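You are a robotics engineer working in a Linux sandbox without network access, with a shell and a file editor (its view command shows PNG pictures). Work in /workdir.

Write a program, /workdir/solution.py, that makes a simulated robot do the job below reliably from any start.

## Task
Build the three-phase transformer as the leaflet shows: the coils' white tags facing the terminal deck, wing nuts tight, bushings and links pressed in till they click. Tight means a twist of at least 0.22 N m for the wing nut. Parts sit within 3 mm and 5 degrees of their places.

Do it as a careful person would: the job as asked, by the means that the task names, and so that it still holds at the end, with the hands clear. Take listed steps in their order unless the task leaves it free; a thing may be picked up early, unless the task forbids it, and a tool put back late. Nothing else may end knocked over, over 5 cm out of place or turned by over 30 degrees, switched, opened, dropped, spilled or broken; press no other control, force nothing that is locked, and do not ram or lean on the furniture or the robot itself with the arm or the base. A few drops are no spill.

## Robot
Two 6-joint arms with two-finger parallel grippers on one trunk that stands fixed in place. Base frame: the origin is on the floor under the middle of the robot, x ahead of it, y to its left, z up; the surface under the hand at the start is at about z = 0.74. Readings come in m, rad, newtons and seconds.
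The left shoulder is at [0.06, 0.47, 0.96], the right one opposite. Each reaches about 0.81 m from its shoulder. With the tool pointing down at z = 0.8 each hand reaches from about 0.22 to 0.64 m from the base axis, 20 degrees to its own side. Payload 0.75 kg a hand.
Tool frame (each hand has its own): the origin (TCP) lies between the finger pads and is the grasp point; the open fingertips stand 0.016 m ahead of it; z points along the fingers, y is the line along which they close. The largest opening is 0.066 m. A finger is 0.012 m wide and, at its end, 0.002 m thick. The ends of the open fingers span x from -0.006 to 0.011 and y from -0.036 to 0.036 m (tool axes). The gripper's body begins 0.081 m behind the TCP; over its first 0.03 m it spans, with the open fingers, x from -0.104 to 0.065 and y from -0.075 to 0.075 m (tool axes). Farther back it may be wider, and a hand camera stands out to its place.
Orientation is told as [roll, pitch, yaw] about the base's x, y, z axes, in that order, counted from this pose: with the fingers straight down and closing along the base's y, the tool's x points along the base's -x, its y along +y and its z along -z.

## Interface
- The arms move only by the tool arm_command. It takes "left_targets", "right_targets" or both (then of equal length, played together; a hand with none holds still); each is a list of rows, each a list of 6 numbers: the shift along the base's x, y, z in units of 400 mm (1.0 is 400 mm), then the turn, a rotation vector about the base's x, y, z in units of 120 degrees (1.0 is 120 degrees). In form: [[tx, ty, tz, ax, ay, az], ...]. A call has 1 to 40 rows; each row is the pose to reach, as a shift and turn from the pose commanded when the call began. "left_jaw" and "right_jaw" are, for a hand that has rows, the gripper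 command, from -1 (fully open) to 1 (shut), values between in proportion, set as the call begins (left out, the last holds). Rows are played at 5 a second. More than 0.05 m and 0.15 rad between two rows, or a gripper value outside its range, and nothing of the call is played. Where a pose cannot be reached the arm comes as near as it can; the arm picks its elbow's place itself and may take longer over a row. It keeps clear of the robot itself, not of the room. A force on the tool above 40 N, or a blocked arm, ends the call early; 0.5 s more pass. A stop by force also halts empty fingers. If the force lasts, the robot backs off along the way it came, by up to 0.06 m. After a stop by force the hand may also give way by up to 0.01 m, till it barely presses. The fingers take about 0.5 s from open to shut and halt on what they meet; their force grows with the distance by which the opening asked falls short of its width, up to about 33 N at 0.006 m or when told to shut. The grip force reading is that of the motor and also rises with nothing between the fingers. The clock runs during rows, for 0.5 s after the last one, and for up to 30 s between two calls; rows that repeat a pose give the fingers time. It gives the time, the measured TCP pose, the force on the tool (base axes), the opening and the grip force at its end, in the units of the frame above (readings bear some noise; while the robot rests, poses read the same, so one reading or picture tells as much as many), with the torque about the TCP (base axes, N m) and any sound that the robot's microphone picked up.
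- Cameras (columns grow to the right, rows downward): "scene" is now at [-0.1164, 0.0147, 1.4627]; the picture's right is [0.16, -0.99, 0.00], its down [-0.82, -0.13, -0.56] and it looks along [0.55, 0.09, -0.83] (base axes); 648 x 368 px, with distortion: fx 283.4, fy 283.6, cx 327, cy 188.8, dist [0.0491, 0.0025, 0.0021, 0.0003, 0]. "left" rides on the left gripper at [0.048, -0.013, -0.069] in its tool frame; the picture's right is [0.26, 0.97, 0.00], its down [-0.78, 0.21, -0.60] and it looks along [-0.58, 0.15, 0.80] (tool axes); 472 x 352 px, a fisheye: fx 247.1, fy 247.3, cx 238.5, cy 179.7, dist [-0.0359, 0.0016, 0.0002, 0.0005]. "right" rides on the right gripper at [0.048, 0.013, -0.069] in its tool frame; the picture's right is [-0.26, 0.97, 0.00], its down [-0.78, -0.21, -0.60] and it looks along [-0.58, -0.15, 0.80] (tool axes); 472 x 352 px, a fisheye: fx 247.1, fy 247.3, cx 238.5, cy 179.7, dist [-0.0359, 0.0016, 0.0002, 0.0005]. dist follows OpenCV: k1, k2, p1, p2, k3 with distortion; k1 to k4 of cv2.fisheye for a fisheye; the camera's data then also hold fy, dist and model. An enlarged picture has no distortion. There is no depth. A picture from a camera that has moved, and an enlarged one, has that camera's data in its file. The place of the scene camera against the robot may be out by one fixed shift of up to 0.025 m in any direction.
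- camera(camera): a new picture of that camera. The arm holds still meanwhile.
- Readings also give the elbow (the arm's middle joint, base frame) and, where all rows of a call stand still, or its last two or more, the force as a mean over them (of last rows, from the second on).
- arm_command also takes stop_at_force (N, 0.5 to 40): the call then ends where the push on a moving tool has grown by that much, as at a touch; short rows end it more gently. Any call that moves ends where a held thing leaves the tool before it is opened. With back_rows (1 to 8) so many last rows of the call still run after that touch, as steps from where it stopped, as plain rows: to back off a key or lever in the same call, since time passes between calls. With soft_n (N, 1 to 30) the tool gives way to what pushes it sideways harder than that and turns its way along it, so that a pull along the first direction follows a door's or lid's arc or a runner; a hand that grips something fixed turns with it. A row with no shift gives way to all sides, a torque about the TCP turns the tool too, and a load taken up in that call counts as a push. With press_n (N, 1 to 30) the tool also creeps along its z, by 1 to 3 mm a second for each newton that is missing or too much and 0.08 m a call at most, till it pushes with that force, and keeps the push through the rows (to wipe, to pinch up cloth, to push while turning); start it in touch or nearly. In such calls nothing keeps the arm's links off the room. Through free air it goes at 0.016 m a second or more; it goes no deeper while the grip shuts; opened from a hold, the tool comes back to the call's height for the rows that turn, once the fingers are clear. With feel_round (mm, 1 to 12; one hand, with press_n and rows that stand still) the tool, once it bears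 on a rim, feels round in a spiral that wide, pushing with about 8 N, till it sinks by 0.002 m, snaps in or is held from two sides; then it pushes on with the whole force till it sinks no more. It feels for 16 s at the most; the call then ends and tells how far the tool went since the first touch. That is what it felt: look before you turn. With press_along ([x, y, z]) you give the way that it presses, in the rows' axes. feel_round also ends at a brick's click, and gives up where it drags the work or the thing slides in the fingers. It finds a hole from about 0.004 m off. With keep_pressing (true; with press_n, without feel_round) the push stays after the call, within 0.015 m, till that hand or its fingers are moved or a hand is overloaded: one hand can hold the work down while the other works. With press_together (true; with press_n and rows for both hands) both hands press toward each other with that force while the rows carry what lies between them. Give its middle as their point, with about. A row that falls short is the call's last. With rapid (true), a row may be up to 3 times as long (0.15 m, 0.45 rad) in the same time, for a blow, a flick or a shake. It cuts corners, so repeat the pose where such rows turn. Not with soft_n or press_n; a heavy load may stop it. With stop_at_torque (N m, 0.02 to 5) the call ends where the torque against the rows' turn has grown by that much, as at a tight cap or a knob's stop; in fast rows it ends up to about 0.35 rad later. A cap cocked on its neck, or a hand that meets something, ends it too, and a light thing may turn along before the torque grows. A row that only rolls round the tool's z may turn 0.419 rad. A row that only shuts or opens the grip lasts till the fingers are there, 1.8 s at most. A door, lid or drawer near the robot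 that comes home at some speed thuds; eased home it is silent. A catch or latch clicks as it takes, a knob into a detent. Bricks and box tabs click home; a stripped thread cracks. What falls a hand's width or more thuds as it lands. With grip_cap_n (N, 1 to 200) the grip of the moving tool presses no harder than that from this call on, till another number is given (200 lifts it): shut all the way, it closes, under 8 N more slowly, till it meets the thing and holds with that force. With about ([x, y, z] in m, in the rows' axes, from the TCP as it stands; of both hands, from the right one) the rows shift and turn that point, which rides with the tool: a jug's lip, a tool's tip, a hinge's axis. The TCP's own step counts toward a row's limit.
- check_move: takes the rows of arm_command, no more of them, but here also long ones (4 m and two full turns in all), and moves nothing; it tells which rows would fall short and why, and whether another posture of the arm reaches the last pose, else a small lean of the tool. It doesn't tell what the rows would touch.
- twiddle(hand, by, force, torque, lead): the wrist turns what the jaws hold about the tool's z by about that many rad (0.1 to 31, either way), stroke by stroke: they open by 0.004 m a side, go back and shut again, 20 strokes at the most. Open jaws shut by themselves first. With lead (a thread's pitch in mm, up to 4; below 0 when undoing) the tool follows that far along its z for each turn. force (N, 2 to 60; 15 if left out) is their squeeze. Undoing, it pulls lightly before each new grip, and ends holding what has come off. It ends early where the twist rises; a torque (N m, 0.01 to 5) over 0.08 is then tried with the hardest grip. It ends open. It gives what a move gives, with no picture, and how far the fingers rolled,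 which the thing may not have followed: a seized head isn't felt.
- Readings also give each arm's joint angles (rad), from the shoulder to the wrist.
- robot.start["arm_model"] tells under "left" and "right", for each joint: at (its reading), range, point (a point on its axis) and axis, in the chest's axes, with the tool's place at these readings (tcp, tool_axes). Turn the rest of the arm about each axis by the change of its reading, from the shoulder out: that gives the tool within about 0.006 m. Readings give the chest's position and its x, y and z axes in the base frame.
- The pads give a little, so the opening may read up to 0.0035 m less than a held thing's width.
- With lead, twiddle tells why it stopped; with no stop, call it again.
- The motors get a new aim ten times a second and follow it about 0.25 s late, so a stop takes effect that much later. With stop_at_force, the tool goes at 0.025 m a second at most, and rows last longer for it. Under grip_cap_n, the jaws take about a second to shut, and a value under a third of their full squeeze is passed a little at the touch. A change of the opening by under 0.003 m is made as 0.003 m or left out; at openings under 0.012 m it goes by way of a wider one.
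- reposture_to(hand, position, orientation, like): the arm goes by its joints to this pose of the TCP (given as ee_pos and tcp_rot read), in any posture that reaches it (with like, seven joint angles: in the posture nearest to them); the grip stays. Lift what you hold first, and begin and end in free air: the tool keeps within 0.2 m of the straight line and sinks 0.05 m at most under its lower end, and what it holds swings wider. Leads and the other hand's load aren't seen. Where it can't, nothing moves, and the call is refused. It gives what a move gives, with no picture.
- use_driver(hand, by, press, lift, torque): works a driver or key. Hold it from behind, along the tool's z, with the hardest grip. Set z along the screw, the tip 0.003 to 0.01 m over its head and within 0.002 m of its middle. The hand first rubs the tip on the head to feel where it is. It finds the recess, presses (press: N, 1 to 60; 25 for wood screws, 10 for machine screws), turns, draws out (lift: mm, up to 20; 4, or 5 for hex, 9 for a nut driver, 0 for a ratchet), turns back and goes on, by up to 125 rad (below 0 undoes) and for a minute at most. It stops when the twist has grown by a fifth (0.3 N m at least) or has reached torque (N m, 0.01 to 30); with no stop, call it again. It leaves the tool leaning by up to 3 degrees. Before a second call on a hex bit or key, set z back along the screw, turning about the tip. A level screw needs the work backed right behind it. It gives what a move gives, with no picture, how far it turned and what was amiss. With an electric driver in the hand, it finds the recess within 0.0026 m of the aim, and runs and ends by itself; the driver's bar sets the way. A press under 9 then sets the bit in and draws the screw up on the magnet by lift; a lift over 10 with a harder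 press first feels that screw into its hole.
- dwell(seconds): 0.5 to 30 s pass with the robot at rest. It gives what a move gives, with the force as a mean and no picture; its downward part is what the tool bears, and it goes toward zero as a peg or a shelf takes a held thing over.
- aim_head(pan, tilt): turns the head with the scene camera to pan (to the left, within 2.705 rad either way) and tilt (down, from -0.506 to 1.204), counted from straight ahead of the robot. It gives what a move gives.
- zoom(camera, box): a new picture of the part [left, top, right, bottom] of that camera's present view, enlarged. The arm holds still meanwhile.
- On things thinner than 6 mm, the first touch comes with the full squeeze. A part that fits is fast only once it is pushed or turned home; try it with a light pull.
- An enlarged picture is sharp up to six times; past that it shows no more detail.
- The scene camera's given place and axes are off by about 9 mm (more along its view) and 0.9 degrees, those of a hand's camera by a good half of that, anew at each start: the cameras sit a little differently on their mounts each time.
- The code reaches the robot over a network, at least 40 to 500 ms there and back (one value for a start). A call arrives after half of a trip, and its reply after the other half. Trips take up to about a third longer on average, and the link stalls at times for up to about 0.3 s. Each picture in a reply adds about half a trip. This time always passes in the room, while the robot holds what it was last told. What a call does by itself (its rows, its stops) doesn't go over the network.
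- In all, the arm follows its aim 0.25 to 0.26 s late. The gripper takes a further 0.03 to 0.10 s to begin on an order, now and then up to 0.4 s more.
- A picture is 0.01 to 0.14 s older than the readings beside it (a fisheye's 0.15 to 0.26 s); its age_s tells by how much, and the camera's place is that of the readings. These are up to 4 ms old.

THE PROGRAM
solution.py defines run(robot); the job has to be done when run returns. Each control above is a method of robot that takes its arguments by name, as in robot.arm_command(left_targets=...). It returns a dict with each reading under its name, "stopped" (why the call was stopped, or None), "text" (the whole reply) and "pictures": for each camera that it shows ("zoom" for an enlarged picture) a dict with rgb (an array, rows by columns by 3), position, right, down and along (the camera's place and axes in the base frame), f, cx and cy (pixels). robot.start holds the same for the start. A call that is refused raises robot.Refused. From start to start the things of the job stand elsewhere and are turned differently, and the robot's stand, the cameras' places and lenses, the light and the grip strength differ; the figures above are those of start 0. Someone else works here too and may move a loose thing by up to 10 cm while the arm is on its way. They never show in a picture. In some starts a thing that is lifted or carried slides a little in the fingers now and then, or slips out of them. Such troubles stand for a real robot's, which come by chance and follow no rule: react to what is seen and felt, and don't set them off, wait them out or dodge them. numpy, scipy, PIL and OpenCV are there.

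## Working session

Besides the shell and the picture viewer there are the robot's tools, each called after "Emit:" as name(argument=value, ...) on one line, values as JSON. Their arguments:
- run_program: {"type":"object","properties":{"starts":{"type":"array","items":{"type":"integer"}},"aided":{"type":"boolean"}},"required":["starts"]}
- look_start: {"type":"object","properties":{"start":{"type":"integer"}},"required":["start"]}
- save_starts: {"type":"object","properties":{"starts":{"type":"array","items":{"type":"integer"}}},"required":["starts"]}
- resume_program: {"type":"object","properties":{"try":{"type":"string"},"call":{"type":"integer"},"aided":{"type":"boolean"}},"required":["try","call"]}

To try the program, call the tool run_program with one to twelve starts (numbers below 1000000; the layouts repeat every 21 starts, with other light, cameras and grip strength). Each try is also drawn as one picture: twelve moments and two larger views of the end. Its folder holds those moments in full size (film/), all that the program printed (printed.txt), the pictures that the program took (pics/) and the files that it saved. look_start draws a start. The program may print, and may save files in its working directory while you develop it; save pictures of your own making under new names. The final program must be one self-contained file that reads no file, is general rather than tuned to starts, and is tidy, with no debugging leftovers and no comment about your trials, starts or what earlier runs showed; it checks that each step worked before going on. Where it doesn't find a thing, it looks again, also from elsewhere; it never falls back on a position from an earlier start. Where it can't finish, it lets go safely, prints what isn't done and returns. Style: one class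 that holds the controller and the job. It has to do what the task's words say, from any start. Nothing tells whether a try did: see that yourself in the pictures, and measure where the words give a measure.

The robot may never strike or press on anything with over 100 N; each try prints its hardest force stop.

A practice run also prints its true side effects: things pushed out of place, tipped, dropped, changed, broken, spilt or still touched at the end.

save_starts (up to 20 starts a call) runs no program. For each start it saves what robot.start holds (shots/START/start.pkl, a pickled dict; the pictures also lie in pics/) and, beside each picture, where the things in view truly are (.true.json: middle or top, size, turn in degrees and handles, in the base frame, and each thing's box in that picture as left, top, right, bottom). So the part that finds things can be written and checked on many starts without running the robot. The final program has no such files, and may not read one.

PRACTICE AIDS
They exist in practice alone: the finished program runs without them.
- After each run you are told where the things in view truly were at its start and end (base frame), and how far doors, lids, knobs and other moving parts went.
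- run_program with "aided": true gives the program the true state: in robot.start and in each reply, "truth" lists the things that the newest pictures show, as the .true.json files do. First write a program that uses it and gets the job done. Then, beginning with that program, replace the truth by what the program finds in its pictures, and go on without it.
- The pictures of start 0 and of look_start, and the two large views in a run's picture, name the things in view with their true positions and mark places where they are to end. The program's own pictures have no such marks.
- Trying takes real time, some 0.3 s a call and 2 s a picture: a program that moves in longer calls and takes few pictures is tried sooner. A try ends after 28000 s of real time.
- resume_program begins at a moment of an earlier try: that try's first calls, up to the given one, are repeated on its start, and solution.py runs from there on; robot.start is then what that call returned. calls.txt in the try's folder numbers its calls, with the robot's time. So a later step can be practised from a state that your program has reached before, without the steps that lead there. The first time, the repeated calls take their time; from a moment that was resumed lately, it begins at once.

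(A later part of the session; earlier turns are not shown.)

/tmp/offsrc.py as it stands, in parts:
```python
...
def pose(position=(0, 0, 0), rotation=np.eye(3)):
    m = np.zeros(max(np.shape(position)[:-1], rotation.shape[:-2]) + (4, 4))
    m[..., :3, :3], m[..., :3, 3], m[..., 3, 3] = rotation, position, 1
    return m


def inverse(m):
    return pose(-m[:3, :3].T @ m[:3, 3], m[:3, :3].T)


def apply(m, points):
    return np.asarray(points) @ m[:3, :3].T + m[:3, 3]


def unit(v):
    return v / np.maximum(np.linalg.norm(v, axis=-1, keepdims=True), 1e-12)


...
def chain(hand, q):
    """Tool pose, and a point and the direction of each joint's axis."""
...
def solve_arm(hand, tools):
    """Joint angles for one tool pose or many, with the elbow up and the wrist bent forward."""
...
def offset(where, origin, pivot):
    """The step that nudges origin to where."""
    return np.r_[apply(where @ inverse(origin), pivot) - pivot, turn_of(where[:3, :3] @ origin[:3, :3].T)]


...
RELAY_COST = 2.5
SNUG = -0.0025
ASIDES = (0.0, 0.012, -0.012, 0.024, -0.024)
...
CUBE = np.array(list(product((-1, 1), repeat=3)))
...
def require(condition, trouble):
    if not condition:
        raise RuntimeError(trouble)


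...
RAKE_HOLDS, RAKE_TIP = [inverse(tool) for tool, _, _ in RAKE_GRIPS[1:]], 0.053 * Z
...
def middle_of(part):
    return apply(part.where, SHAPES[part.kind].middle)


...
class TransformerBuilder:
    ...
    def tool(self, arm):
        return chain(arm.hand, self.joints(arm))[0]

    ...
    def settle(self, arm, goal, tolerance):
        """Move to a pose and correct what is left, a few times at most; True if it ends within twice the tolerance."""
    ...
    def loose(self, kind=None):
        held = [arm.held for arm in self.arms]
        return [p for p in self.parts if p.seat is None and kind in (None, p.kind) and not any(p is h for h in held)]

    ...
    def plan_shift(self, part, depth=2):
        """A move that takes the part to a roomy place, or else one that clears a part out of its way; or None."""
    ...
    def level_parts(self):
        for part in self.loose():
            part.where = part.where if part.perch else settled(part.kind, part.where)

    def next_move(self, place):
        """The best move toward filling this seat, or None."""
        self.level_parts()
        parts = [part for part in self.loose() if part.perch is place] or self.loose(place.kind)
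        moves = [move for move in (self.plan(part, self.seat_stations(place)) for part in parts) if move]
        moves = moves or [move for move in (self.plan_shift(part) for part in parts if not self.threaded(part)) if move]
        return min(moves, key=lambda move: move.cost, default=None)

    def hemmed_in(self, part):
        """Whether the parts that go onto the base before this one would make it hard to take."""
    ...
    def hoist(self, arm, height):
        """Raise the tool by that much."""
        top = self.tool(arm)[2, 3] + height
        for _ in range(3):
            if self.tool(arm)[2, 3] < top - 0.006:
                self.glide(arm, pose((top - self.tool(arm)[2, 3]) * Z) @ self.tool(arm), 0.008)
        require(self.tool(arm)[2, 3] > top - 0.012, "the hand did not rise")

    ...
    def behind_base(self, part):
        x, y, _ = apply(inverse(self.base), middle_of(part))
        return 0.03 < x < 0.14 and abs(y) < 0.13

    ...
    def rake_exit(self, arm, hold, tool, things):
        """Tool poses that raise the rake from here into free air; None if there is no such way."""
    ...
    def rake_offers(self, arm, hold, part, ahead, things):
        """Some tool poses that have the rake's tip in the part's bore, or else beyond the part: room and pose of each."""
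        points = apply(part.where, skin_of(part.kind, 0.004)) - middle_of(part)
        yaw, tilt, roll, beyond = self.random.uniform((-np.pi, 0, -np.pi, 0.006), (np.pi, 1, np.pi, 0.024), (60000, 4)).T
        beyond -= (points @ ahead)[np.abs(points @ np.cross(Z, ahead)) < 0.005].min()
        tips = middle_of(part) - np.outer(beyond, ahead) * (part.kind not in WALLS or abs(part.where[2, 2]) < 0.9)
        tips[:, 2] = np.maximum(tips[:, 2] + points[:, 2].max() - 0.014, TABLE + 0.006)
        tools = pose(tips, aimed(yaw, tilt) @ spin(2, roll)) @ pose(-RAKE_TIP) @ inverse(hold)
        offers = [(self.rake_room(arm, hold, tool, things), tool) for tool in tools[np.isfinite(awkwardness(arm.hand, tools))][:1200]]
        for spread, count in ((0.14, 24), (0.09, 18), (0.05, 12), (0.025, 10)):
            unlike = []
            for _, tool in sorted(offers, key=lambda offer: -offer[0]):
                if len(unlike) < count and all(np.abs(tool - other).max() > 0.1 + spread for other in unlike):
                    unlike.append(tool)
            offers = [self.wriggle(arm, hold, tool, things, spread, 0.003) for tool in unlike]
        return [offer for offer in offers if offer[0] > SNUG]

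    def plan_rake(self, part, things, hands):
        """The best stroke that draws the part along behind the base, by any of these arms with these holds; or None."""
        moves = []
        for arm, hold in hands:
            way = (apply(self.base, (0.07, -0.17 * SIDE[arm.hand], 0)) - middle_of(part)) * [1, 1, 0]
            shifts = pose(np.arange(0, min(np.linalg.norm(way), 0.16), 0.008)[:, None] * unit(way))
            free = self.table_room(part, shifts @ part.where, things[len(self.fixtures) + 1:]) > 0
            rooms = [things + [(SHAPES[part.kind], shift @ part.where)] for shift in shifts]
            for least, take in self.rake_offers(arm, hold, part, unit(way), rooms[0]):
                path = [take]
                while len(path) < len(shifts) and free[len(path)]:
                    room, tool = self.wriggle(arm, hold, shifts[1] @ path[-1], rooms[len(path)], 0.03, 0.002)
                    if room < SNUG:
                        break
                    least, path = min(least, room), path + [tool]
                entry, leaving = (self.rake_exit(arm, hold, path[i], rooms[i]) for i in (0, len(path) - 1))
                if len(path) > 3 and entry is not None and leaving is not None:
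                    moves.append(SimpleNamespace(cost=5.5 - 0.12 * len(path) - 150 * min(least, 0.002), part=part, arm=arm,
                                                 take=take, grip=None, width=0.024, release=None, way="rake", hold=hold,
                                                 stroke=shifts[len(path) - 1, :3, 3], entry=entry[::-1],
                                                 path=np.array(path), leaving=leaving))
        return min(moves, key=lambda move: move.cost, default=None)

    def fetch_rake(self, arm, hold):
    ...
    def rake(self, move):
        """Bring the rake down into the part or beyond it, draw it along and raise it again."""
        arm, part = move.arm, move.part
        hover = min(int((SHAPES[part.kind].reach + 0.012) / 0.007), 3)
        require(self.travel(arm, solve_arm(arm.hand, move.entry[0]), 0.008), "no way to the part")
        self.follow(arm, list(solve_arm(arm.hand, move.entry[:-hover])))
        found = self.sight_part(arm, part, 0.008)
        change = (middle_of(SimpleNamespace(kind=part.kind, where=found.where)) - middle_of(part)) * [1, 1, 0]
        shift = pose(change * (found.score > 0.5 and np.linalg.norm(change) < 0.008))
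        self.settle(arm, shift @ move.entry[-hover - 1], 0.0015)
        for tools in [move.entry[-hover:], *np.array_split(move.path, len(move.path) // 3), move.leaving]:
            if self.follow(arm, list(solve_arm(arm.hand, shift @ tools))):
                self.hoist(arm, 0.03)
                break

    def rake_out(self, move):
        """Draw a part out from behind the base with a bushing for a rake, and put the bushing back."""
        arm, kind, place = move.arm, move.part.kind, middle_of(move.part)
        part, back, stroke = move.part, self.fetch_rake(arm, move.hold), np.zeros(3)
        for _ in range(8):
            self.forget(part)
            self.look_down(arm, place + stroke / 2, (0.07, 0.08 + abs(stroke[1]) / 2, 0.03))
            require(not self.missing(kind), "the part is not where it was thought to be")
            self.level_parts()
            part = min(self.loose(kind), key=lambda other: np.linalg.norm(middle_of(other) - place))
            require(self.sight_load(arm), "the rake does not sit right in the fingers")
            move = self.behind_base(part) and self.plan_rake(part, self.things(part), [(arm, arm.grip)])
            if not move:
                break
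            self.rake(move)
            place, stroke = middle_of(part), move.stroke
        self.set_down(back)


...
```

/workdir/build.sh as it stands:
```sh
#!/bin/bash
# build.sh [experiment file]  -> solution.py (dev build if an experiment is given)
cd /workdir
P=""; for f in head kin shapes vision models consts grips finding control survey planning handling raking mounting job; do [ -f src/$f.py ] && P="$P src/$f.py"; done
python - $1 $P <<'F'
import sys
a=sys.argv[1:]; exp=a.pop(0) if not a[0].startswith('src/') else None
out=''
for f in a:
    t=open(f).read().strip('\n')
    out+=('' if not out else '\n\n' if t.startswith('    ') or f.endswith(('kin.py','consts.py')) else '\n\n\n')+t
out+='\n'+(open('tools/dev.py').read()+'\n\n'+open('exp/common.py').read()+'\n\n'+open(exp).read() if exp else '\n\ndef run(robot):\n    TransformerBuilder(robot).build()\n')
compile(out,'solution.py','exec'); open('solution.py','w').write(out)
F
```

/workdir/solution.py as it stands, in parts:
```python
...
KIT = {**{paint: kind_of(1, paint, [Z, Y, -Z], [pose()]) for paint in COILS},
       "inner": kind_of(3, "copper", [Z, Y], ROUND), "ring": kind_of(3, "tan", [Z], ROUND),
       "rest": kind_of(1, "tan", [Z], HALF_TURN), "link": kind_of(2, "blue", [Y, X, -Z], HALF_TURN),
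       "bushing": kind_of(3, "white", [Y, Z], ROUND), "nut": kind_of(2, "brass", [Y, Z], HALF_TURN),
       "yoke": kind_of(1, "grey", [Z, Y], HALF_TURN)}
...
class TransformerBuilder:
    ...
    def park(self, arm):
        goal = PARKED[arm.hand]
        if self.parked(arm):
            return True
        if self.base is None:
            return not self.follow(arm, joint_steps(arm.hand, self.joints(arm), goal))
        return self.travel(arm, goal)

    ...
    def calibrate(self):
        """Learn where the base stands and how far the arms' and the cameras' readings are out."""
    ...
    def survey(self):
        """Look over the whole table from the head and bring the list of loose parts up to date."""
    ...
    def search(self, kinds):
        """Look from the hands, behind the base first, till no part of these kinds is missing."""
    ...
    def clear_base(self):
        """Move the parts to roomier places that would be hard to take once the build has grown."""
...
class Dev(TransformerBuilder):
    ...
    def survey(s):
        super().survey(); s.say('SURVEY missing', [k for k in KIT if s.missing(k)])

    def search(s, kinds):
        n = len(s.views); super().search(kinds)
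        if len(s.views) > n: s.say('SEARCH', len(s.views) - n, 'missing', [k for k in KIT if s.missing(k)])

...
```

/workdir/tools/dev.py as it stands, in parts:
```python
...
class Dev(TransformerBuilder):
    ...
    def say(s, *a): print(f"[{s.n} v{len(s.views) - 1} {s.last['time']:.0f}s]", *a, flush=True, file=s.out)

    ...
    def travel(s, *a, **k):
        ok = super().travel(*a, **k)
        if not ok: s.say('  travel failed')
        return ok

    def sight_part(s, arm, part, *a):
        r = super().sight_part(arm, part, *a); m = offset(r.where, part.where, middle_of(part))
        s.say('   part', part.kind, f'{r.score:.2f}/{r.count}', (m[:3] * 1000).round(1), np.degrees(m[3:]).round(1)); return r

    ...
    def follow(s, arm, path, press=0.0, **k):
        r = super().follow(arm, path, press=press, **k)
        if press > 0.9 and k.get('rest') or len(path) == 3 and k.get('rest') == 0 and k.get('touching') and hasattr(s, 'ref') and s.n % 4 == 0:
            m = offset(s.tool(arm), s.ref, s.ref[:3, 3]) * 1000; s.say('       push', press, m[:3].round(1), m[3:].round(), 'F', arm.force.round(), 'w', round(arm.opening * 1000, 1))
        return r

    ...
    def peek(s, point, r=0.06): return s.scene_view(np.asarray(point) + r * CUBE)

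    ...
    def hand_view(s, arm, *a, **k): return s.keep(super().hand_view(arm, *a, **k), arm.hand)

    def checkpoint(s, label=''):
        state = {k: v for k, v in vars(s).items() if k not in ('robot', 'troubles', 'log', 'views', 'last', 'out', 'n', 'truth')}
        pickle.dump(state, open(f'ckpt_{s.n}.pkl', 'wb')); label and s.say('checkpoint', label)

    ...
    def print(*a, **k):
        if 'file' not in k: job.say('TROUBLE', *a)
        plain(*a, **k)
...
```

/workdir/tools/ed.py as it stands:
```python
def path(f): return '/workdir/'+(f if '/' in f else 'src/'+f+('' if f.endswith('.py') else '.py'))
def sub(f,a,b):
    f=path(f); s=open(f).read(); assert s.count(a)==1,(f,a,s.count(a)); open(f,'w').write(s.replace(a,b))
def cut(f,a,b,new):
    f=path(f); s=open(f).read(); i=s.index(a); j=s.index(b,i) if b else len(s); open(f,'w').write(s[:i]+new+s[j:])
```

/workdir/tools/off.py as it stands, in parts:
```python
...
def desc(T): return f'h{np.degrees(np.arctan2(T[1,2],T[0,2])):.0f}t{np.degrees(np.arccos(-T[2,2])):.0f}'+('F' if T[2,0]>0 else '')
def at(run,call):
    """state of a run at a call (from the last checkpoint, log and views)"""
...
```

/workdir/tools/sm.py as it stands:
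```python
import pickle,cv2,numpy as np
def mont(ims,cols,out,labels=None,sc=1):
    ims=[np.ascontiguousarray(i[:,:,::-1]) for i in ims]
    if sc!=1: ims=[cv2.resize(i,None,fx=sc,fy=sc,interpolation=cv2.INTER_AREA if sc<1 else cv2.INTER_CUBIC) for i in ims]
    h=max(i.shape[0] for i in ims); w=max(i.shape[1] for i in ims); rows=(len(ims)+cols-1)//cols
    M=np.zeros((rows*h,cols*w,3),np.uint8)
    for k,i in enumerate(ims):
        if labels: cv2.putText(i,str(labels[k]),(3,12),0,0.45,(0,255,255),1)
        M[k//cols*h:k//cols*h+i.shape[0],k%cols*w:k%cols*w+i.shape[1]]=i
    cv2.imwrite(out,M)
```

```bash
cd /workdir; cat src/finding.py | sed -n 1,184p; cat tools/dev.py; cat exp/e11.py exp/common.py exp/full.py
```

```text
# ---------------------------------------------------------------- finding things on the table

CELL = 0.002
MAP_X, MAP_Y = np.arange(0.16, 0.9, CELL), np.arange(-0.76, 0.76, CELL)


def resting(kind, up, place, yaw):
    """The pose of a part that lies on the table with its direction up on top and its middle over the place."""
    body = SHAPES[kind]
    tipped = spin(0, np.arccos(up[2])) if abs(up[2]) > 0.99 else turn(unit(np.cross(up, Z)) * np.arccos(up[2]))
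    rotation = spin(2, yaw) @ tipped
    return pose((*(place[:2] - (rotation @ body.middle)[:2]), TABLE - (body.corners @ up).min()), rotation)


def heading_of(where):
    return np.arctan2(where[1, 0], where[0, 0])


def grounded(kind, where):
    """This pose of a part, raised or lowered till it touches the table."""
    return pose((TABLE - apply(where, SHAPES[kind].corners)[:, 2].min()) * Z) @ where


def settled(kind, where):
    """The pose in which a part rests on the table, if the fitted one is near to that."""
    up = where[:3, np.argmax(np.abs(where[2, :3]))]
    lean = np.cross(up * np.sign(up[2]), Z)
    if kind in WEIGHTS and np.linalg.norm(lean) < 0.08:
        where = nudged(where, np.r_[0, 0, 0, lean], apply(where, SHAPES[kind].middle))
    where = rocked(kind, where, [0.0])[0]
    return grounded(kind, where) if (where - grounded(kind, where))[2, 3] < 0.004 else where


def rocked(kind, where, angles):
    """The poses of a wing nut that lies on its side, rocked by these angles from level; any other pose stays as it is."""
    if kind != "nut" or abs(where[2, 1]) < 0.8:
        return [where]
    return [where @ pose(rotation=spin(2, angle - np.arctan(where[2, 0] / where[2, 1]))) for angle in angles]


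def cells_of(points):
    """The cells of the table's map under these points."""
    cells = ((points[..., :2] - (MAP_X[0], MAP_Y[0])) / CELL).round()
    return np.clip(cells, 0, (len(MAP_X) - 1, len(MAP_Y) - 1)).astype(np.int32)


def middle_of(part):
    return apply(part.where, SHAPES[part.kind].middle)


def covered(view, others):
    """A mask of what these things cover in the view."""
    mask = np.zeros(view.rgb.shape[:2], np.float32)
    for body, where, _ in others:
        for solid in body.solids:
            pixels, depth = project(view, apply(where, solid))
            if depth.min() > 0.01:
                cv2.fillConvexPoly(mask, cv2.convexHull(pixels.round().astype(np.int32)), 1.0)
    return cv2.dilate(mask, np.ones((5, 5)))


def table_map(views, height, others):
    """The views' colours, seen from above at that height over the table, and which view shows each cell (or -1)."""
    cells = np.stack(np.meshgrid(MAP_X, MAP_Y, [TABLE + height], indexing="ij"), -1)[:, :, 0]
    colours, source, best = np.zeros(cells.shape, np.float32), np.full(cells.shape[:2], -1), np.zeros(cells.shape[:2])
    for i, view in enumerate(views):
        pixels, depth = project(view, cells)
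        inside = np.minimum(pixels, view.size - 1 - pixels).min(-1) * depth / view.f * (depth > 0.03)
        better = (inside > best) & (sample(covered(view, others), pixels) == 0)
        colours[better], source[better] = sample(smoothed(view, 0.7), pixels)[better], i
        best[better] = inside[better]
    return colours, source


def bare_table(colours, source):
    return likeness(tint(colours), PAINTS.index("table")) * (source >= 0)


def table_top(views):
    """A mask of the map's cells that belong to the table."""
    bare = cv2.blur(bare_table(*table_map(views, 0.0, ())), (5, 5)) > 0.4
    _, labels = cv2.connectedComponents(cv2.erode(bare.astype(np.uint8), np.ones((5, 5))))
    middle = np.bincount(labels[(labels > 0) & (np.abs(MAP_Y) < 0.4)], minlength=2)
    cells = np.argwhere(np.isin(labels, np.nonzero(middle > 0.1 * middle.max())[0]))
    return cv2.fillConvexPoly(np.zeros(bare.shape, np.uint8), cv2.convexHull(cells[:, ::-1].astype(np.int32)), 1)


def blots(views, kind, top, others):
    """Places on the table's top where the views show much of the kind's paint, each with the view that shows it."""
    body, paint = SHAPES[kind], KIT[kind].paint
    colours, source = table_map(views, np.ptp(body.corners @ KIT[kind].ups[0]) * 0.6, others)
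    alike, bare, light = likeness(tint(colours), paint) * (source >= 0) * top, bare_table(colours, source), colours.max(-1)
    shade = light / (cv2.blur(bare * light, (61, 61)) / (cv2.blur(bare, (61, 61)) + 1e-4) + 1e-4)
    alike *= {"white": np.clip((shade - 0.8) * 3, 0, 1), "grey": np.clip((1.1 - shade) * 5, 0, 1)}.get(PAINTS[paint], 1)
    spread = np.sort(np.ptp(body.corners, axis=0))[1] / CELL
    near, wide = (cv2.GaussianBlur(alike, (0, 0), share * spread) for share in (0.35, 1.2))
    strength = near - 0.7 * wide
    rows, columns = np.nonzero((strength >= cv2.dilate(strength, np.ones((15, 15)))) & (strength > 0.04))
    source = cv2.dilate(source.astype(np.int16), np.ones((21, 21))) * (source < 0) + source * (source >= 0)
    return [(np.array([MAP_X[rows[i]], MAP_Y[columns[i]]]), views[source[rows[i], columns[i]]])
            for i in np.argsort(-strength[rows, columns])]


def tag_turn(view, body, where, others):
    """The turn about a coil's axis that brings its tag onto the view's white, how clearly, and the rim's share in sight."""
    turns = pose(rotation=spin(2, np.arange(180) * np.pi / 90))
    profile = np.array([(r, 0, 56.3) for r in (24, 25.5, 27)] + [(29.4, 0, z) for z in (53, 50, 47, 40, 18, 14, 8, 4)]) * MM
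    points, normals = (np.einsum("aij,pj->api", (where @ turns)[:, :3, :3], rows).reshape(-1, 3)
                       for rows in (profile, np.array([Z] * 3 + [X] * 8)))
    points += where[:3, 3]
    pixels, facing = project(view, points)[0], (unit(view.where[:3, 3] - points) * normals).sum(1)
    seen = ((pixels > 1) & (pixels < view.size - 2)).all(1) & (facing > np.where(normals @ where[:3, 2] > 0.5, 0.25, 0.45))
    for blocker, place, grow in [(body, where, -0.0012)] + list(others):
        seen &= ~hidden(view.where[:3, 3], points, blocker, place, grow)
    colours = sample(smoothed(view, 0.7), pixels.reshape(180, -1, 2))
    white = likeness(tint(colours), PAINTS.index("white")) * np.clip((colours.min(-1) - 0.15) * 6, 0, 1)
    seen = seen.reshape(180, -1) * 1.0

    def around(values, half):
        return sum(np.roll(values, shift, 0) for shift in range(-half, half + 1))

    on, count = around(white * seen, 7), around(seen, 7)
    beside, rest = around(white * seen, 16) - on, around(seen, 16) - count
    stripe = (on - count * beside / np.maximum(rest, 1)) * (rest > 3)
    gain = stripe @ np.where(profile[:, 2] > 0.01, 1, -1) / np.sqrt(15 * count.sum(1) + 200)
    return turns[np.argmax(gain)], gain.max(), seen[:, :3].mean()


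def fit_part(views, kind, start, expected, prior, others, reaches):
    """Fit a part to the views; a turned part is not let spin, except that a coil follows its tag, also upside down."""
    body, axis, tag = SHAPES[kind], np.r_[0, 0, 0, expected[:3, 2]], 0.0
    fit = refine(views, body, start, expected, prior + np.outer(axis, axis) * 1e5 * (kind in TURNED), others, reaches)
    if kind in COILS:
        spun, tag, rim = tag_turn(views[0], body, fit.where, others)
        other_spun, other_tag, _ = tag_turn(views[0], body, fit.where @ UPENDED, others)
        upended = other_tag > tag + 0.3 or rim > 0.95 and tag < 0.05
        spun, tag = (UPENDED @ other_spun, other_tag) if upended else (spun, tag)
        if upended or tag > 0.3:
            other = refine(views, body, fit.where @ spun, expected @ spun, prior + np.outer(axis, axis) * 1e3, others,
                           reaches[-4:])
            fit = other if other.score > fit.score - 0.04 else fit
    fit.kind, fit.tag = kind, tag
    return fit


def match(view, kind, place, ups, others, radius):
    """The best fit to the view of a part of this kind that lies within radius of the place."""
    body, eye, tries = SHAPES[kind], view.where[:3, 3], []
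    for up in ups:
        copies = 1 if abs(up[2]) < 0.99 else 24 if kind in TURNED else 2
        for yaw in np.arange(0, 2 * np.pi / copies - 0.01, np.pi / 12 if body.reach < 0.055 else np.pi / 24):
            where = resting(kind, up, place, yaw)
            slid, strength = slide(view, body, where, radius, others)
            ray, middle = apply(slid, body.middle) - eye, apply(where, body.middle)
            tries.append((strength, pose(eye + ray * (middle - eye)[2] / ray[2] - middle) @ where))
    fits = []
    for _, where in sorted(tries, key=lambda entry: -entry[0])[:4]:
        fit = fit_part([view], kind, where, where, belief((15, 15, 3), (2, 2, 20)), others, (7, 5, 4, 3, 3))
        whole = len(outline(view, body, fit.where).index)
        fit.merit = fit.support / (0.7 * fit.count + 0.3 * whole + 5)
        fits.append(fit)
    return max(fits, key=lambda fit: fit.merit)


def overlap(kind, where, things):
    """How deep a part at this pose would lie within these things."""
    points = apply(where, SHAPES[kind].corners * 0.9 + SHAPES[kind].middle * 0.1)
    return -clearance(points, np.zeros(len(points)), things, 0.001)


def seek(views, kind, count, top, others, ups):
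    """Up to count parts of this kind that the views show beside the other things."""
    fits, radius = [], max(0.012, 0.5 * SHAPES[kind].reach)
    for place, view in blots(views, kind, top, others)[:count + 5]:
        fits.append(match(view, kind, place, ups, others, radius))
        if fits[-1].merit > 0.3 and radius > 0.02:
            fits.append(match(view, kind, middle_of(fits[-1]), ups, others, 0.012))
    found = []
    for fit in sorted(fits, key=lambda fit: -fit.merit):
        taken = list(others) + [(SHAPES[kind], part.where) for part in found]
        apart = all(np.linalg.norm(middle_of(fit) - middle_of(part)) > 0.015 for part in found)
        if fit.merit > 0.42 and len(found) < count and apart and overlap(kind, fit.where, taken) < 0.004:
            found.append(fit)
    return found


# ================================================================ DEV ONLY
import pickle, time, os
np.set_printoptions(suppress=True, linewidth=200, precision=2)


_refine = refine


def refine(views, body, *a, **k):
    r = _refine(views, body, *a, **k)
    for v in views:
        if hasattr(v, 'fits') and len(v.fits) < 80:
            v.fits.append(([n for n, b in SHAPES.items() if b is body] + ['base' if body is BASE else 'x'])[0:1] + [r.where, r.score, r.support])
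    return r


class Dev(TransformerBuilder):
    def __init__(s, robot):
        s.out = open('say.txt', 'w'); s.n = 0; s.log = []; s.views = []; s.last = robot.start; s.t0 = time.time()
        if 'left_ee_pos' in robot.start: super().__init__(robot)
        else: s.robot, s.troubles, s.last = robot, (RuntimeError, robot.Refused), dict(time=0)

    def call(s, name, **k):
        r = super().call(name, **k); s.n += 1
        if 'left_ee_pos' in r: s.last = r
        if 'truth' in r: s.truth = r['truth']
        extra = [l for l in r['text'].split('\n') if not l.startswith(('left', 'right', 'time', 'chest', 'head', 'stops so far')) and name not in ('zoom', 'camera')]
        if extra or r.get('stopped'): s.say('   robot:', name, extra, r.get('stopped') or '')
        s.log.append(dict(n=s.n, name=name, args=k, motors=[a.motors for a in s.arms], reply={a: b for a, b in r.items() if a not in ('pictures', 'text', 'truth')}))
        return r

    def say(s, *a): print(f"[{s.n} v{len(s.views) - 1} {s.last['time']:.0f}s]", *a, flush=True, file=s.out)

    def glide(s, arm, goal, *a, **k):
        ok = super().glide(arm, goal, *a, **k); m = offset(s.tool(arm), goal, goal[:3, 3]) * 1000
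        s.say('     glide', ok, 'err', m[:3].round(1), m[3:].round(), 'F', arm.force.round(), 'w', round(arm.opening * 1000, 1)); return ok

    def travel(s, *a, **k):
        ok = super().travel(*a, **k)
        if not ok: s.say('  travel failed')
        return ok

    def sight_part(s, arm, part, *a):
        r = super().sight_part(arm, part, *a); m = offset(r.where, part.where, middle_of(part))
        s.say('   part', part.kind, f'{r.score:.2f}/{r.count}', (m[:3] * 1000).round(1), np.degrees(m[3:]).round(1)); return r

    def sight_load(s, arm, *a):
        g = arm.grip; ok = super().sight_load(arm, *a); m = offset(arm.grip, g, apply(g, SHAPES[arm.held.kind].middle))
        s.say('   load', ok, round(max(f[2] for f in s.views[-1]['fits']), 2), len(s.views[-1]['fits']), (m[:3] * 1000).round(1), np.degrees(m[3:]).round(1)); return ok

    def sight_seat(s, arm, place):
        b = super().sight_seat(arm, place); f = s.views[-1]['fits'][-1]; m = offset(f[1], s.base, apply(s.base @ place.where, (0, 0, place.mouth)))
        s.say('   seat', f'{f[2]:.2f}/{f[3]:.0f}', (m[:3] * 1000).round(1), np.degrees(m[3:]).round(1)); return b

    def press(s, arm, goal, forces, *a, **k):
        s.say('    press from', round(s.height(arm, goal) * 1000, 1)); s.ref = goal
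        w = super().press(arm, goal, forces, *a, **k); s.say('    press', w, 'to', round(s.height(arm, goal) * 1000, 1)); return w

    def follow(s, arm, path, press=0.0, **k):
        r = super().follow(arm, path, press=press, **k)
        if press > 0.9 and k.get('rest') or len(path) == 3 and k.get('rest') == 0 and k.get('touching') and hasattr(s, 'ref') and s.n % 4 == 0:
            m = offset(s.tool(arm), s.ref, s.ref[:3, 3]) * 1000; s.say('       push', press, m[:3].round(1), m[3:].round(), 'F', arm.force.round(), 'w', round(arm.opening * 1000, 1))
        return r

    def lower(s, arm):
        s.say('TROUBLE lower'); super().lower(arm)

    def put_away(s, arm):
        s.say('  put away, strength', round(arm.strength, 1)); super().put_away(arm)

    def carry_out(s, m, place=None):
        s.checkpoint()
        if m.stroke is not None:
            s.say('MOVE', m.part.kind, m.arm.hand, 'slide', m.way, f'{m.cost:.1f}', (middle_of(m.part) * 1000).round(), desc(m.take), (m.stroke * 1000).round(), f'w{m.width*1000:.0f} gain {m.gain:.2f}'); s.ref = m.take
            return super().carry_out(m, place)
        s.say('MOVE', m.part.kind, m.arm.hand, 'rough' if m.grip is None else f'seat d{m.release.gap*1000:.0f} L{m.release.lean}' if m.release else 'relay', f'{m.cost:.1f}', (middle_of(m.part) * 1000).round(), desc(m.take), desc(m.put), (m.end[:3, 3] * 1000).round(), f'w{m.width*1000:.0f} a{m.aside*1000:.0f} M{strain(solve_arm(m.arm.hand, m.take), WEIGHTS.get(m.part.kind, 0)):.1f}/{m.arm.strength:.1f}')
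        return super().carry_out(m, place)

    def set_jaws(s, arm, opening):
        super().set_jaws(arm, opening)
        if opening == 0: s.say('     shut w', round(arm.opening * 1000, 1), 'g', s.last[arm.hand + '_gripper_force'], 'T', arm.torque)

    def best_stroke(s, *a):
        s.checkpoint('nut on'); r = super().best_stroke(*a); s.say('   sweep', r[0].hand, round(np.degrees(r[1][0] - r[1][-1])), [desc(r[2][i]) for i in (0, len(r[2]) // 2, -1)]); return r

    def sight_nut(s, arm, nut):
        ok = super().sight_nut(arm, nut); s.say('    nut', ok, round(max(f[2] for f in s.views[-1]['fits']), 2), 'yaw', round(np.degrees(np.arctan2(nut.where[1, 0], nut.where[0, 0]))) % 180, 'z', round((nut.where[2, 3] - 0.873) * 1000, 1), s.true_of('nut', middle_of(nut))); return ok

    def stroke(s, arm, tools, pivot, low):
        n = s.n; s.twists = []; r = super().stroke(arm, tools, pivot, low)
        s.say('    stroke', len(tools) * 6 - 6, 'tight', r, 'twists', np.array(list(dict.fromkeys(np.round(s.twists, 2)))), 'calls', s.n - n, 'dz', round(s.height(arm, tools[0]) * 1000, 1)); return r

    def twist(s, *a):
        t = super().twist(*a); s.twists.append(t); return t

    def true_of(s, kind, near):
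        T = [t for t in getattr(s, 'truth', []) if dict(green='green outer', yellow='yellow outer', red='red outer').get(kind, kind) in t['name'] and np.linalg.norm(np.array(t['centre']) - near) < 0.03]
        return [('TRUE', [round(c * 1000) for c in t['centre']], t['yaw'], t.get('tilt')) for t in T]

    def inspect(s, place, part=None):
        ok = super().inspect(place, part); home = s.base @ place.where; p = [p for p in s.parts if p.perch is place]
        m = offset(p[-1].where, home, middle_of(p[-1])) if p else np.zeros(6)
        s.say('INSPECT', place.kind, ok, round(max(f[2] for f in s.views[-1]['fits']), 2), (m[:3] * 1000).round(1), np.degrees(m[3:]).round(1), s.true_of(place.kind, apply(home, SHAPES[place.kind].middle))); return ok

    def look_round(s, arm, part):
        s.say('TROUBLE look round', part.kind); super().look_round(arm, part)

    def survey(s):
        super().survey(); s.say('SURVEY missing', [k for k in KIT if s.missing(k)])

    def search(s, kinds):
        n = len(s.views); super().search(kinds)
        if len(s.views) > n: s.say('SEARCH', len(s.views) - n, 'missing', [k for k in KIT if s.missing(k)])

    def recover(s, place):
        s.tries = getattr(s, 'tries', 0) + 1; super().recover(place)
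        if s.tries > 3: raise RuntimeError('dev: enough tries')

    def fill(s, place):
        s.tries = 0
        if place.kind == 'nut' and s.open_seats(['yoke']): return
        try: super().fill(place)
        except RuntimeError as e:
            s.say('GAVE UP', place.kind, e)
            if any(a.held for a in s.arms): raise

    def peek(s, point, r=0.06): return s.scene_view(np.asarray(point) + r * CUBE)

    def keep(s, view, camera):
        s.views.append(dict(n=s.n, camera=camera, rgb=cv2.imencode('.png', (np.clip(view.rgb, 0, 1) * 255).astype(np.uint8))[1], where=view.where, f=view.f, centre=view.centre,
                            base=s.base, tools=[s.tool(a) for a in s.arms], openings=[a.opening for a in s.arms], held=[(a.held.kind, a.grip) if a.held else None for a in s.arms],
                            parts=[dict(kind=p.kind, where=p.where) for p in s.parts]))
        view.fits = s.views[-1]['fits'] = []
        return view

    def scene_view(s, *a, **k): return s.keep(super().scene_view(*a, **k), 'scene')

    def hand_view(s, arm, *a, **k): return s.keep(super().hand_view(arm, *a, **k), arm.hand)

    def checkpoint(s, label=''):
        state = {k: v for k, v in vars(s).items() if k not in ('robot', 'troubles', 'log', 'views', 'last', 'out', 'n', 'truth')}
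        pickle.dump(state, open(f'ckpt_{s.n}.pkl', 'wb')); label and s.say('checkpoint', label)

    def restore(s, path):
        vars(s).update(pickle.load(open('/workdir/runs/' + path, 'rb'))); s.reserved = []; s.t0 = time.time()
        if 'left_ee_pos' in s.robot.start: s.take_readings(s.robot.start)

    def finish(s):
        pickle.dump(s.log, open('log.pkl', 'wb')); pickle.dump(s.views, open('views.pkl', 'wb')); s.say('real', round(time.time() - s.t0))


def run(robot):
    global print
    import builtins
    job = Dev(robot); plain = builtins.print

    def print(*a, **k):
        if 'file' not in k: job.say('TROUBLE', *a)
        plain(*a, **k)
    try:
        experiment(job)
    except Exception:
        import traceback; job.say('CRASH', traceback.format_exc()[-700:]); raise
    finally:
        job.finish()


def desc(T): return f'h{np.degrees(np.arctan2(T[1,2],T[0,2])):.0f}t{np.degrees(np.arccos(-T[2,2])):.0f}'+('F' if T[2,0]>0 else '')
def experiment(s):
    pick_up(s, [('027_start0', 401, lambda: go_on(s, ['red'])), ('027_start6', 517, lambda: go_on(s, ['yoke'])),
                ('027_start6', 800, lambda: go_on(s, ['yoke'])), ('027_start6', 302, lambda: go_on(s, ['green']))])
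def go_on(s, kinds=KIT):
    for place in s.open_seats(kinds): s.fill(place)
    for arm in s.arms: s.park(arm)


def pick_up(s, cases):
    """cases: (run, call, job); the one whose logged picture at that call matches robot.start is restored and run"""
    pic = s.robot.start['pictures']['zoom']; best = []
    for run, call, job in cases:
        if run.split('_')[1] != os.getcwd().split('_')[1]: continue
        v = [v for v in pickle.load(open(f'/workdir/runs/{run}/views.pkl', 'rb')) if v['n'] == call][0]
        best.append((np.abs(np.array(v['centre']) - (pic['cx'], pic['cy'])).sum(), run, call, job))
    _, run, call, job = min(best, key=lambda b: b[0]); s.restore(f'{run}/ckpt_{call}.pkl'); s.say('RESUMED', run, call); job()
def experiment(s):
    s.build()
```

```bash
cd /workdir/tools; cat > e_.py <<'EOF'
from ed import *
sub('consts','SNUG = -0.0025','SNUG = -0.0035')
sub('raking','(np.pi, 1, np.pi, 0.024)','(np.pi, 1, np.pi, 0.018)')
cut('raking','                entry, leaving = (self.rake_exit','        return min(moves, key=lambda move: move.cost, default=None)\n\n    def fetch_rake','''                entry, leaving = (self.rake_exit(arm, hold, path[i], rooms[i]) for i in (0, len(path) - 1))
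                if len(path) > 2 and entry is not None and leaving is not None:
                    stroke = shifts[len(path) - 1, :3, 3]
                    gain = (stroke + apply(take @ hold, RAKE_TIP) - middle_of(part)) @ unit(way)
                    moves.append(SimpleNamespace(cost=5.3 - 15 * gain - 150 * min(least, 0.002), part=part, arm=arm,
                                                 take=take, grip=None, width=0.024, release=None, way="rake", hold=hold,
                                                 stroke=stroke, entry=entry[::-1], path=np.array(path), leaving=leaving))
''')
cut('raking','        hover = min(int(','    def rake_out','''        require(self.travel(arm, solve_arm(arm.hand, move.entry[0]), 0.008), "no way to the part")
        self.follow(arm, list(solve_arm(arm.hand, move.entry[:-3])))
        found = self.sight_part(arm, part, 0.008)
        change = (middle_of(found) - middle_of(part)) * [1, 1, 0]
        shift = pose(change * (found.score > 0.5 and np.linalg.norm(change) < 0.008))
        self.settle(arm, shift @ move.entry[-4], 0.0015)
        for tools in [move.entry[-3:], *np.array_split(move.path, len(move.path) // 3), move.leaving]:
            if self.follow(arm, list(solve_arm(arm.hand, shift @ tools)), touching=True):
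                self.hoist(arm, 0.03)
                break

''')
s=open('dev.py').read()
s=s.replace("f'w{m.width*1000:.0f} gain {m.gain:.2f}')","f'w{m.width*1000:.0f}')")
s=s.replace("    def lower(s, arm):","""    def rake(s, m):
        s.checkpoint(); s.say('  RAKE', m.part.kind, f'{m.cost:.1f}', (middle_of(m.part) * 1000).round(), desc(m.take), desc(m.take @ m.hold), (m.stroke * 1000).round()); s.raking = m
        try: super().rake(m)
        finally: s.raking = None

    def lower(s, arm):""")
s=s.replace("        if press > 0.9 and k.get('rest')","""        if getattr(s, 'raking', None):
            goal = chain(arm.hand, path[-1])[0]; tip = apply(goal @ arm.grip, RAKE_TIP); m = offset(s.tool(arm), goal, tip) * 1000
            s.say('       rake', (apply(inverse(s.base), tip) * 1000).round(), 'err', m[:3].round(1), m[3:].round(), 'F', arm.force.round(), 'w', round(arm.opening * 1000, 1))
            if k.get('touching'): s.peek(tip, 0.08); s.hand_view(arm, tip + 0.05 * CUBE)
        if press > 0.9 and k.get('rest')""")
open('dev.py','w').write(s)
EOF
python e_.py; cat ed.py; cat > t_.py <<'EOF'
from off import *
import sys
s=at('032_start11',58); s.level_parts()
p=[p for p in s.loose('nut') if s.behind_base(p)][0]
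for i in range(4):
    t=time.time(); m=s.plan_shift(p)
    if not m: print('none'); break
    print(getattr(m,'way','lift'),m.part.kind,(middle_of(m.part)*1000).round(),m.arm.hand,f'{m.cost:.1f}',desc(m.take),None if m.stroke is None else (m.stroke*1000).round(),f'{time.time()-t:.0f}s',flush=True)
    if m.stroke is None: break
    m.part.where=pose(m.stroke-unit(m.stroke)*0.005)@m.part.where
EOF
timeout 560 python t_.py 2>&1 | cut -c1-220 | head -60
```

```text
def path(f): return '/workdir/'+(f if '/' in f else 'src/'+f+('' if f.endswith('.py') else '.py'))
def sub(f,a,b):
    f=path(f); s=open(f).read(); assert s.count(a)==1,(f,a,s.count(a)); open(f,'w').write(s.replace(a,b))
def cut(f,a,b,new):
    f=path(f); s=open(f).read(); i=s.index(a); j=s.index(b,i) if b else len(s); open(f,'w').write(s[:i]+new+s[j:])
rake nut [622.  44. 748.] left 6.0 h-14t58 [ 2. 16. -0.] 62s
rake nut [623.  55. 748.] left 4.5 h-58t43F [ 12. 111.  -0.] 32s
lift nut [635. 161. 748.] left 2.8 h-10t19 None 3s
```

```bash
cd /workdir; cat > exp/e12.py <<'EOF'
def experiment(s):
    require(s.calibrate(), "no base"); s.survey(); s.search([kind for kind in KIT if kind != "rest"]); s.clear_base()
    for arm in s.arms: s.park(arm)
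    s.survey(); s.say('LEFT behind', [(p.kind, (middle_of(p) * 1000).round()) for p in s.loose() if s.behind_base(p)])
EOF
./build.sh exp/e12.py
python -c "import ast;ast.parse(open('solution.py').read())"; cat tools/rep.py
```

```text
"""rep.py run-number [starts]: compact report"""
import sys,glob,re
for d in sorted(glob.glob(f'/workdir/runs/{int(sys.argv[1]):03d}_start*'),key=lambda d:int(d.split('start')[1])):
    if len(sys.argv)>2 and d.split('start')[1] not in sys.argv[2:]: continue
    try: L=open(d+'/say.txt').read().split('\n')
    except FileNotFoundError: continue
    out=[]
    for l in L:
        m=re.match(r'\[(\d+) v(-?\d+) (\d+)s\] (.*)',l)
        if not m:
            if l.strip(): out.append('\n'+l[:150])
            continue
        n,v,t,x=m.groups()
        if x.startswith('MOVE'): w=x.split(); out.append({'rough':'R','slide':'S','relay':'v','seat':''}[w[3]]+(w[1][:3] if w[3]!='relay' else ''))
        elif x.startswith('INSPECT'): out.append('ok' if ' True ' in x else f'\n  <{n} v{v} {x[:130]}>')
        elif x.startswith(('TROUBLE','GAVE','CRASH','SEARCH')) or (x.startswith('SURVEY') and '[]' not in x): out.append(f'\n  <{n} v{v} {x[:110]}>')
        elif 'robot:' in x and 'snap' not in x and 'torque' not in x: out.append(f'[{n}:'+re.sub(r'stopped in row \d+ \(\w+ hand\): |the commanded.*','',x.split("['")[1] if "['" in x else x)[:48]+']')
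        elif x.startswith('real'): out.append(f'| {t}s {x}')
    print(d.split('/')[-1],' '.join(out))
```

Emit:
run_program(starts=[11,14,19,0])

```text
start 11: the program ran to its end; ended at 170 s after 66 calls; force stops 0; side effects: none; picture: runs/034_start11/film.png
truly, at the start (base frame, m): end ring middle [0.54, 0.207, 0.745], turned -93.0 degrees; inner coil middle [0.351, 0.1, 0.772], turned 173.0 degrees; yellow outer coil middle [0.632, 0.209, 0.768], turned -176.0 degrees; end ring middle [0.702, 0.351, 0.745], turned -131.0 degrees; inner coil middle [0.341, -0.014, 0.772], turned -80.0 degrees; green outer coil middle [0.589, 0.409, 0.768], turned 89.0 degrees; end ring middle [0.273, 0.185, 0.745], turned -171.0 degrees; inner coil middle [0.418, 0.49, 0.772], turned 98.0 degrees; red outer coil middle [0.465, 0.336, 0.768], turned -51.0 degrees; top yoke middle [0.314, -0.293, 0.75], turned -97.0 degrees; plug-in bushing middle [0.55, -0.239, 0.753], turned 126.0 degrees; plug-in bushing middle [0.48, -0.177, 0.753], turned 80.0 degrees; plug-in bushing middle [0.49, -0.436, 0.753], turned 176.0 degrees; wing nut middle [0.621, 0.037, 0.748], turned 56.0 degrees; star link middle [0.419, 0.049, 0.747], turned 114.0 degrees; wing nut middle [0.388, -0.262, 0.748], turned -93.0 degrees
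truly, at the end (base frame, m): end ring middle [0.54, 0.207, 0.745], turned -93.0 degrees; inner coil middle [0.351, 0.1, 0.772], turned 173.0 degrees; yellow outer coil middle [0.632, 0.209, 0.768], turned -176.0 degrees; end ring middle [0.702, 0.351, 0.745], turned -131.0 degrees; inner coil middle [0.341, -0.014, 0.772], turned -80.0 degrees; green outer coil middle [0.589, 0.409, 0.768], turned 89.0 degrees; end ring middle [0.273, 0.185, 0.745], turned -171.0 degrees; inner coil middle [0.418, 0.49, 0.772], turned 98.0 degrees; red outer coil middle [0.465, 0.336, 0.768], turned -51.0 degrees; top yoke middle [0.314, -0.293, 0.75], turned -97.0 degrees; plug-in bushing middle [0.55, -0.239, 0.753], turned 126.0 degrees; plug-in bushing middle [0.48, -0.177, 0.753], turned 80.0 degrees; plug-in bushing middle [0.49, -0.436, 0.753], turned 176.0 degrees; wing nut middle [0.621, 0.037, 0.748], turned 56.0 degrees; star link middle [0.419, 0.049, 0.747], turned 114.0 degrees; wing nut middle [0.388, -0.262, 0.748], turned -93.0 degrees

start 14: the program ran to its end; ended at 830 s after 318 calls; force stops 0; side effects: none; picture: runs/034_start14/film.png
truly, at the start (base frame, m): end ring middle [0.355, 0.118, 0.745], turned 44.0 degrees; inner coil middle [0.481, 0.103, 0.772], turned -75.0 degrees; yellow outer coil middle [0.496, 0.27, 0.768], turned 132.0 degrees; end ring middle [0.359, -0.001, 0.745], turned 115.0 degrees; inner coil middle [0.515, 0.173, 0.772], turned -104.0 degrees; green outer coil middle [0.747, 0.281, 0.768], turned -125.0 degrees; end ring middle [0.296, 0.262, 0.745], turned 11.0 degrees; inner coil middle [0.626, 0.182, 0.772], turned -166.0 degrees; red outer coil middle [0.635, -0.067, 0.768], turned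 -149.0 degrees; top yoke middle [0.6, -0.393, 0.75], turned 20.0 degrees; plug-in bushing middle [0.365, -0.446, 0.753], turned 37.0 degrees; plug-in bushing middle [0.637, -0.178, 0.753], turned -67.0 degrees; plug-in bushing middle [0.604, -0.306, 0.753], turned 114.0 degrees; wing nut middle [0.377, -0.108, 0.748], turned -4.0 degrees; star link middle [0.379, -0.229, 0.747], turned 9.0 degrees; wing nut middle [0.366, -0.286, 0.748], turned -147.0 degrees
truly, at the end (base frame, m): end ring middle [0.355, 0.118, 0.745], turned 44.0 degrees; inner coil middle [0.481, 0.103, 0.772], turned -75.0 degrees; yellow outer coil middle [0.496, 0.27, 0.768], turned 132.0 degrees; end ring middle [0.359, -0.001, 0.745], turned 115.0 degrees; inner coil middle [0.515, 0.173, 0.772], turned -104.0 degrees; green outer coil middle [0.747, 0.281, 0.768], turned -125.0 degrees; end ring middle [0.296, 0.262, 0.745], turned 11.0 degrees; inner coil middle [0.626, 0.182, 0.772], turned -166.0 degrees; red outer coil middle [0.64, -0.239, 0.768], turned -145.0 degrees; top yoke middle [0.6, -0.393, 0.75], turned 20.0 degrees; plug-in bushing middle [0.344, -0.401, 0.753], turned 14.0 degrees; plug-in bushing middle [0.497, -0.302, 0.753], turned 59.0 degrees; plug-in bushing middle [0.604, -0.306, 0.753], turned 114.0 degrees; wing nut middle [0.377, -0.108, 0.748], turned -4.0 degrees; star link middle [0.379, -0.229, 0.747], turned 9.0 degrees; wing nut middle [0.366, -0.286, 0.748], turned -147.0 degrees
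red: the part is not where it was thought to be
bushing: the part slipped out of the fingers
red: the part is not where it was thought to be

start 19: the program ran to its end; ended at 352 s after 149 calls; force stops 0; side effects: none; picture: runs/034_start19/film.png
truly, at the start (base frame, m): end ring middle [0.517, 0.188, 0.745], turned 161.0 degrees; inner coil middle [0.642, 0.024, 0.772], turned 161.0 degrees; yellow outer coil middle [0.588, 0.433, 0.768], turned -39.0 degrees; end ring middle [0.357, 0.453, 0.745], turned 38.0 degrees; inner coil middle [0.421, 0.008, 0.772], turned -33.0 degrees; green outer coil middle [0.644, 0.301, 0.768], turned -102.0 degrees; end ring middle [0.348, 0.143, 0.745], turned -41.0 degrees; inner coil middle [0.49, 0.289, 0.772], turned 110.0 degrees; red outer coil middle [0.623, 0.144, 0.768], turned -88.0 degrees; top yoke middle [0.754, -0.327, 0.75], turned 164.0 degrees; plug-in bushing middle [0.366, -0.084, 0.753], turned 163.0 degrees; plug-in bushing middle [0.32, -0.182, 0.753], turned -116.0 degrees; plug-in bushing middle [0.412, -0.503, 0.753], turned -178.0 degrees; wing nut middle [0.557, -0.258, 0.748], turned -19.0 degrees; star link middle [0.639, -0.324, 0.747], turned 88.0 degrees; wing nut middle [0.586, -0.193, 0.748], turned 104.0 degrees
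truly, at the end (base frame, m): end ring middle [0.517, 0.188, 0.745], turned 161.0 degrees; inner coil middle [0.64, -0.012, 0.76], turned 180.0 degrees; yellow outer coil middle [0.588, 0.433, 0.768], turned -39.0 degrees; end ring middle [0.357, 0.453, 0.745], turned 38.0 degrees; inner coil middle [0.421, 0.008, 0.772], turned -33.0 degrees; green outer coil middle [0.644, 0.301, 0.768], turned -102.0 degrees; end ring middle [0.348, 0.143, 0.745], turned -41.0 degrees; inner coil middle [0.49, 0.289, 0.772], turned 110.0 degrees; red outer coil middle [0.623, 0.144, 0.768], turned -88.0 degrees; top yoke middle [0.754, -0.327, 0.75], turned 164.0 degrees; plug-in bushing middle [0.34, -0.146, 0.753], turned 93.0 degrees; plug-in bushing middle [0.317, -0.182, 0.753], turned 155.0 degrees; plug-in bushing middle [0.412, -0.503, 0.753], turned -178.0 degrees; wing nut middle [0.557, -0.258, 0.748], turned -19.0 degrees; star link middle [0.639, -0.324, 0.747], turned 88.0 degrees; wing nut middle [0.586, -0.193, 0.748], turned 104.0 degrees
inner: the part is not where it was thought to be

start 0: the program crashed; ended at 512 s after 230 calls; force stops 0; side effects: none; picture: runs/034_start0/film.png
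truly, at the start (base frame, m): end ring middle [0.421, 0.236, 0.745], turned 22.0 degrees; inner coil middle [0.503, 0.188, 0.772], turned 63.0 degrees; yellow outer coil middle [0.601, 0.123, 0.768], turned -165.0 degrees; end ring middle [0.351, 0.111, 0.745], turned 70.0 degrees; inner coil middle [0.625, 0.268, 0.772], turned 170.0 degrees; green outer coil middle [0.544, 0.402, 0.768], turned -27.0 degrees; end ring middle [0.505, 0.278, 0.745], turned -84.0 degrees; inner coil middle [0.452, 0.415, 0.772], turned -179.0 degrees; red outer coil middle [0.641, -0.012, 0.768], turned 44.0 degrees; top yoke middle [0.526, -0.48, 0.75], turned 83.0 degrees; plug-in bushing middle [0.629, -0.204, 0.753], turned -85.0 degrees; plug-in bushing middle [0.537, -0.317, 0.753], turned 82.0 degrees; plug-in bushing middle [0.37, -0.125, 0.753], turned 18.0 degrees; wing nut middle [0.623, -0.274, 0.748], turned -82.0 degrees; star link middle [0.598, -0.411, 0.747], turned -17.0 degrees; wing nut middle [0.362, -0.442, 0.748], turned -126.0 degrees
truly, at the end (base frame, m): end ring middle [0.421, 0.236, 0.745], turned 22.0 degrees; inner coil middle [0.503, 0.188, 0.772], turned 63.0 degrees; yellow outer coil middle [0.601, 0.123, 0.768], turned -165.0 degrees; end ring middle [0.351, 0.111, 0.745], turned 70.0 degrees; inner coil middle [0.625, 0.268, 0.772], turned 170.0 degrees; green outer coil middle [0.544, 0.402, 0.768], turned -27.0 degrees; end ring middle [0.505, 0.278, 0.745], turned -84.0 degrees; inner coil middle [0.452, 0.415, 0.772], turned -179.0 degrees; red outer coil middle [0.641, -0.012, 0.768], turned 44.0 degrees; top yoke middle [0.526, -0.48, 0.75], turned 83.0 degrees; plug-in bushing middle [0.629, -0.204, 0.753], turned -85.0 degrees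; plug-in bushing middle [0.441, -0.279, 0.753], turned 122.0 degrees; plug-in bushing middle [0.37, -0.125, 0.753], turned 18.0 degrees; wing nut middle [0.623, -0.274, 0.748], turned -82.0 degrees; star link middle [0.598, -0.411, 0.747], turned -17.0 degrees; wing nut middle [0.362, -0.442, 0.748], turned -126.0 degrees
 part is not where it was thought to be
red: the part is not where it was thought to be
red: the part is not where it was thought to be
red: the part slipped out of the fingers
Traceback (most recent call last):
  File "solution.py", line 2334, in clear_base
    self.carry_out(move)
    ~~~~~~~~~~~~~~^^^^^^
  File "solution.py", line 2442, in carry_out
    return super().carry_out(m, place)
           ~~~~~~~~~~~~~~~~~^^^^^^^^^^
  File "solution.py", line 2259, in carry_out
    (self.rake_out if move.way == "rake" else self.slide_along)(move)
    ~~~~~~~~~~~~~~~~~~~~~~~~~~~~~~~~~~~~~~~~~~~~~~~~~~~~~~~~~~~^^^^^^
  File "solution.py", line 2037, in rake_out
    self.look_down(arm, place + stroke / 2, (0.07, 0.08 + abs(stroke[1]) / 2, 0.03))
    ~~~~~~~~~~~~~~^^^^^^^^^^^^^^^^^^^^^^^^^^^^^^^^^^^^^^^^^^^^^^^^^^^^^^^^^^^^^^^^^^
  File "solution.py", line 1374, in look_down
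    if slants and self.travel(arm, postures[np.argmax(slants)], 0.025):
                  ~~~~~~~~~~~^^^^^^^^^^^^^^^^^^^^^^^^^^^^^^^^^^^^^^^^^
  File "solution.py", line 2397, in travel
    ok = super().travel(*a, **k)
  File "solution.py", line 1171, in travel
    return path is not None and not self.follow(arm, path, rest=0)
                                    ~~~~~~~~~~~^^^^^^^^^^^^^^^^^^^
  File "solution.py", line 2418, in follow
    r = super().follow(arm, path, press=press, **k)
  File "solution.py", line 1059, in follow
    raise RuntimeError("the part slipped out of the fingers")
RuntimeError: the part slipped out of the fingers

During handling of the above exception, another exception occurred:

Traceback (most recent call last):
  File "solution.py", line 2528, in run
    experiment(job)
    ~~~~~~~~~~^^^^^
  File "solution.py", line 2554, in experiment
    require(s.calibrate(), "no base"); s.survey(); s.search([kind for kind in KIT if kind != "rest"]); s.clear_base()
                                                                                                       ~~~~~~~~~~~~^^
  File "solution.py", line 2337, in clear_base
    self.recover(None)
    ~~~~~~~~~~~~^^^^^^
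  File "solution.py", line 2484, in recover
    if s.tries > 3: raise RuntimeError('dev: enough tries')
                    ^^^^^^^^^^^^^^^^^^^^^^^^^^^^^^^^^^^^^^^
RuntimeError: dev: enough tries
```

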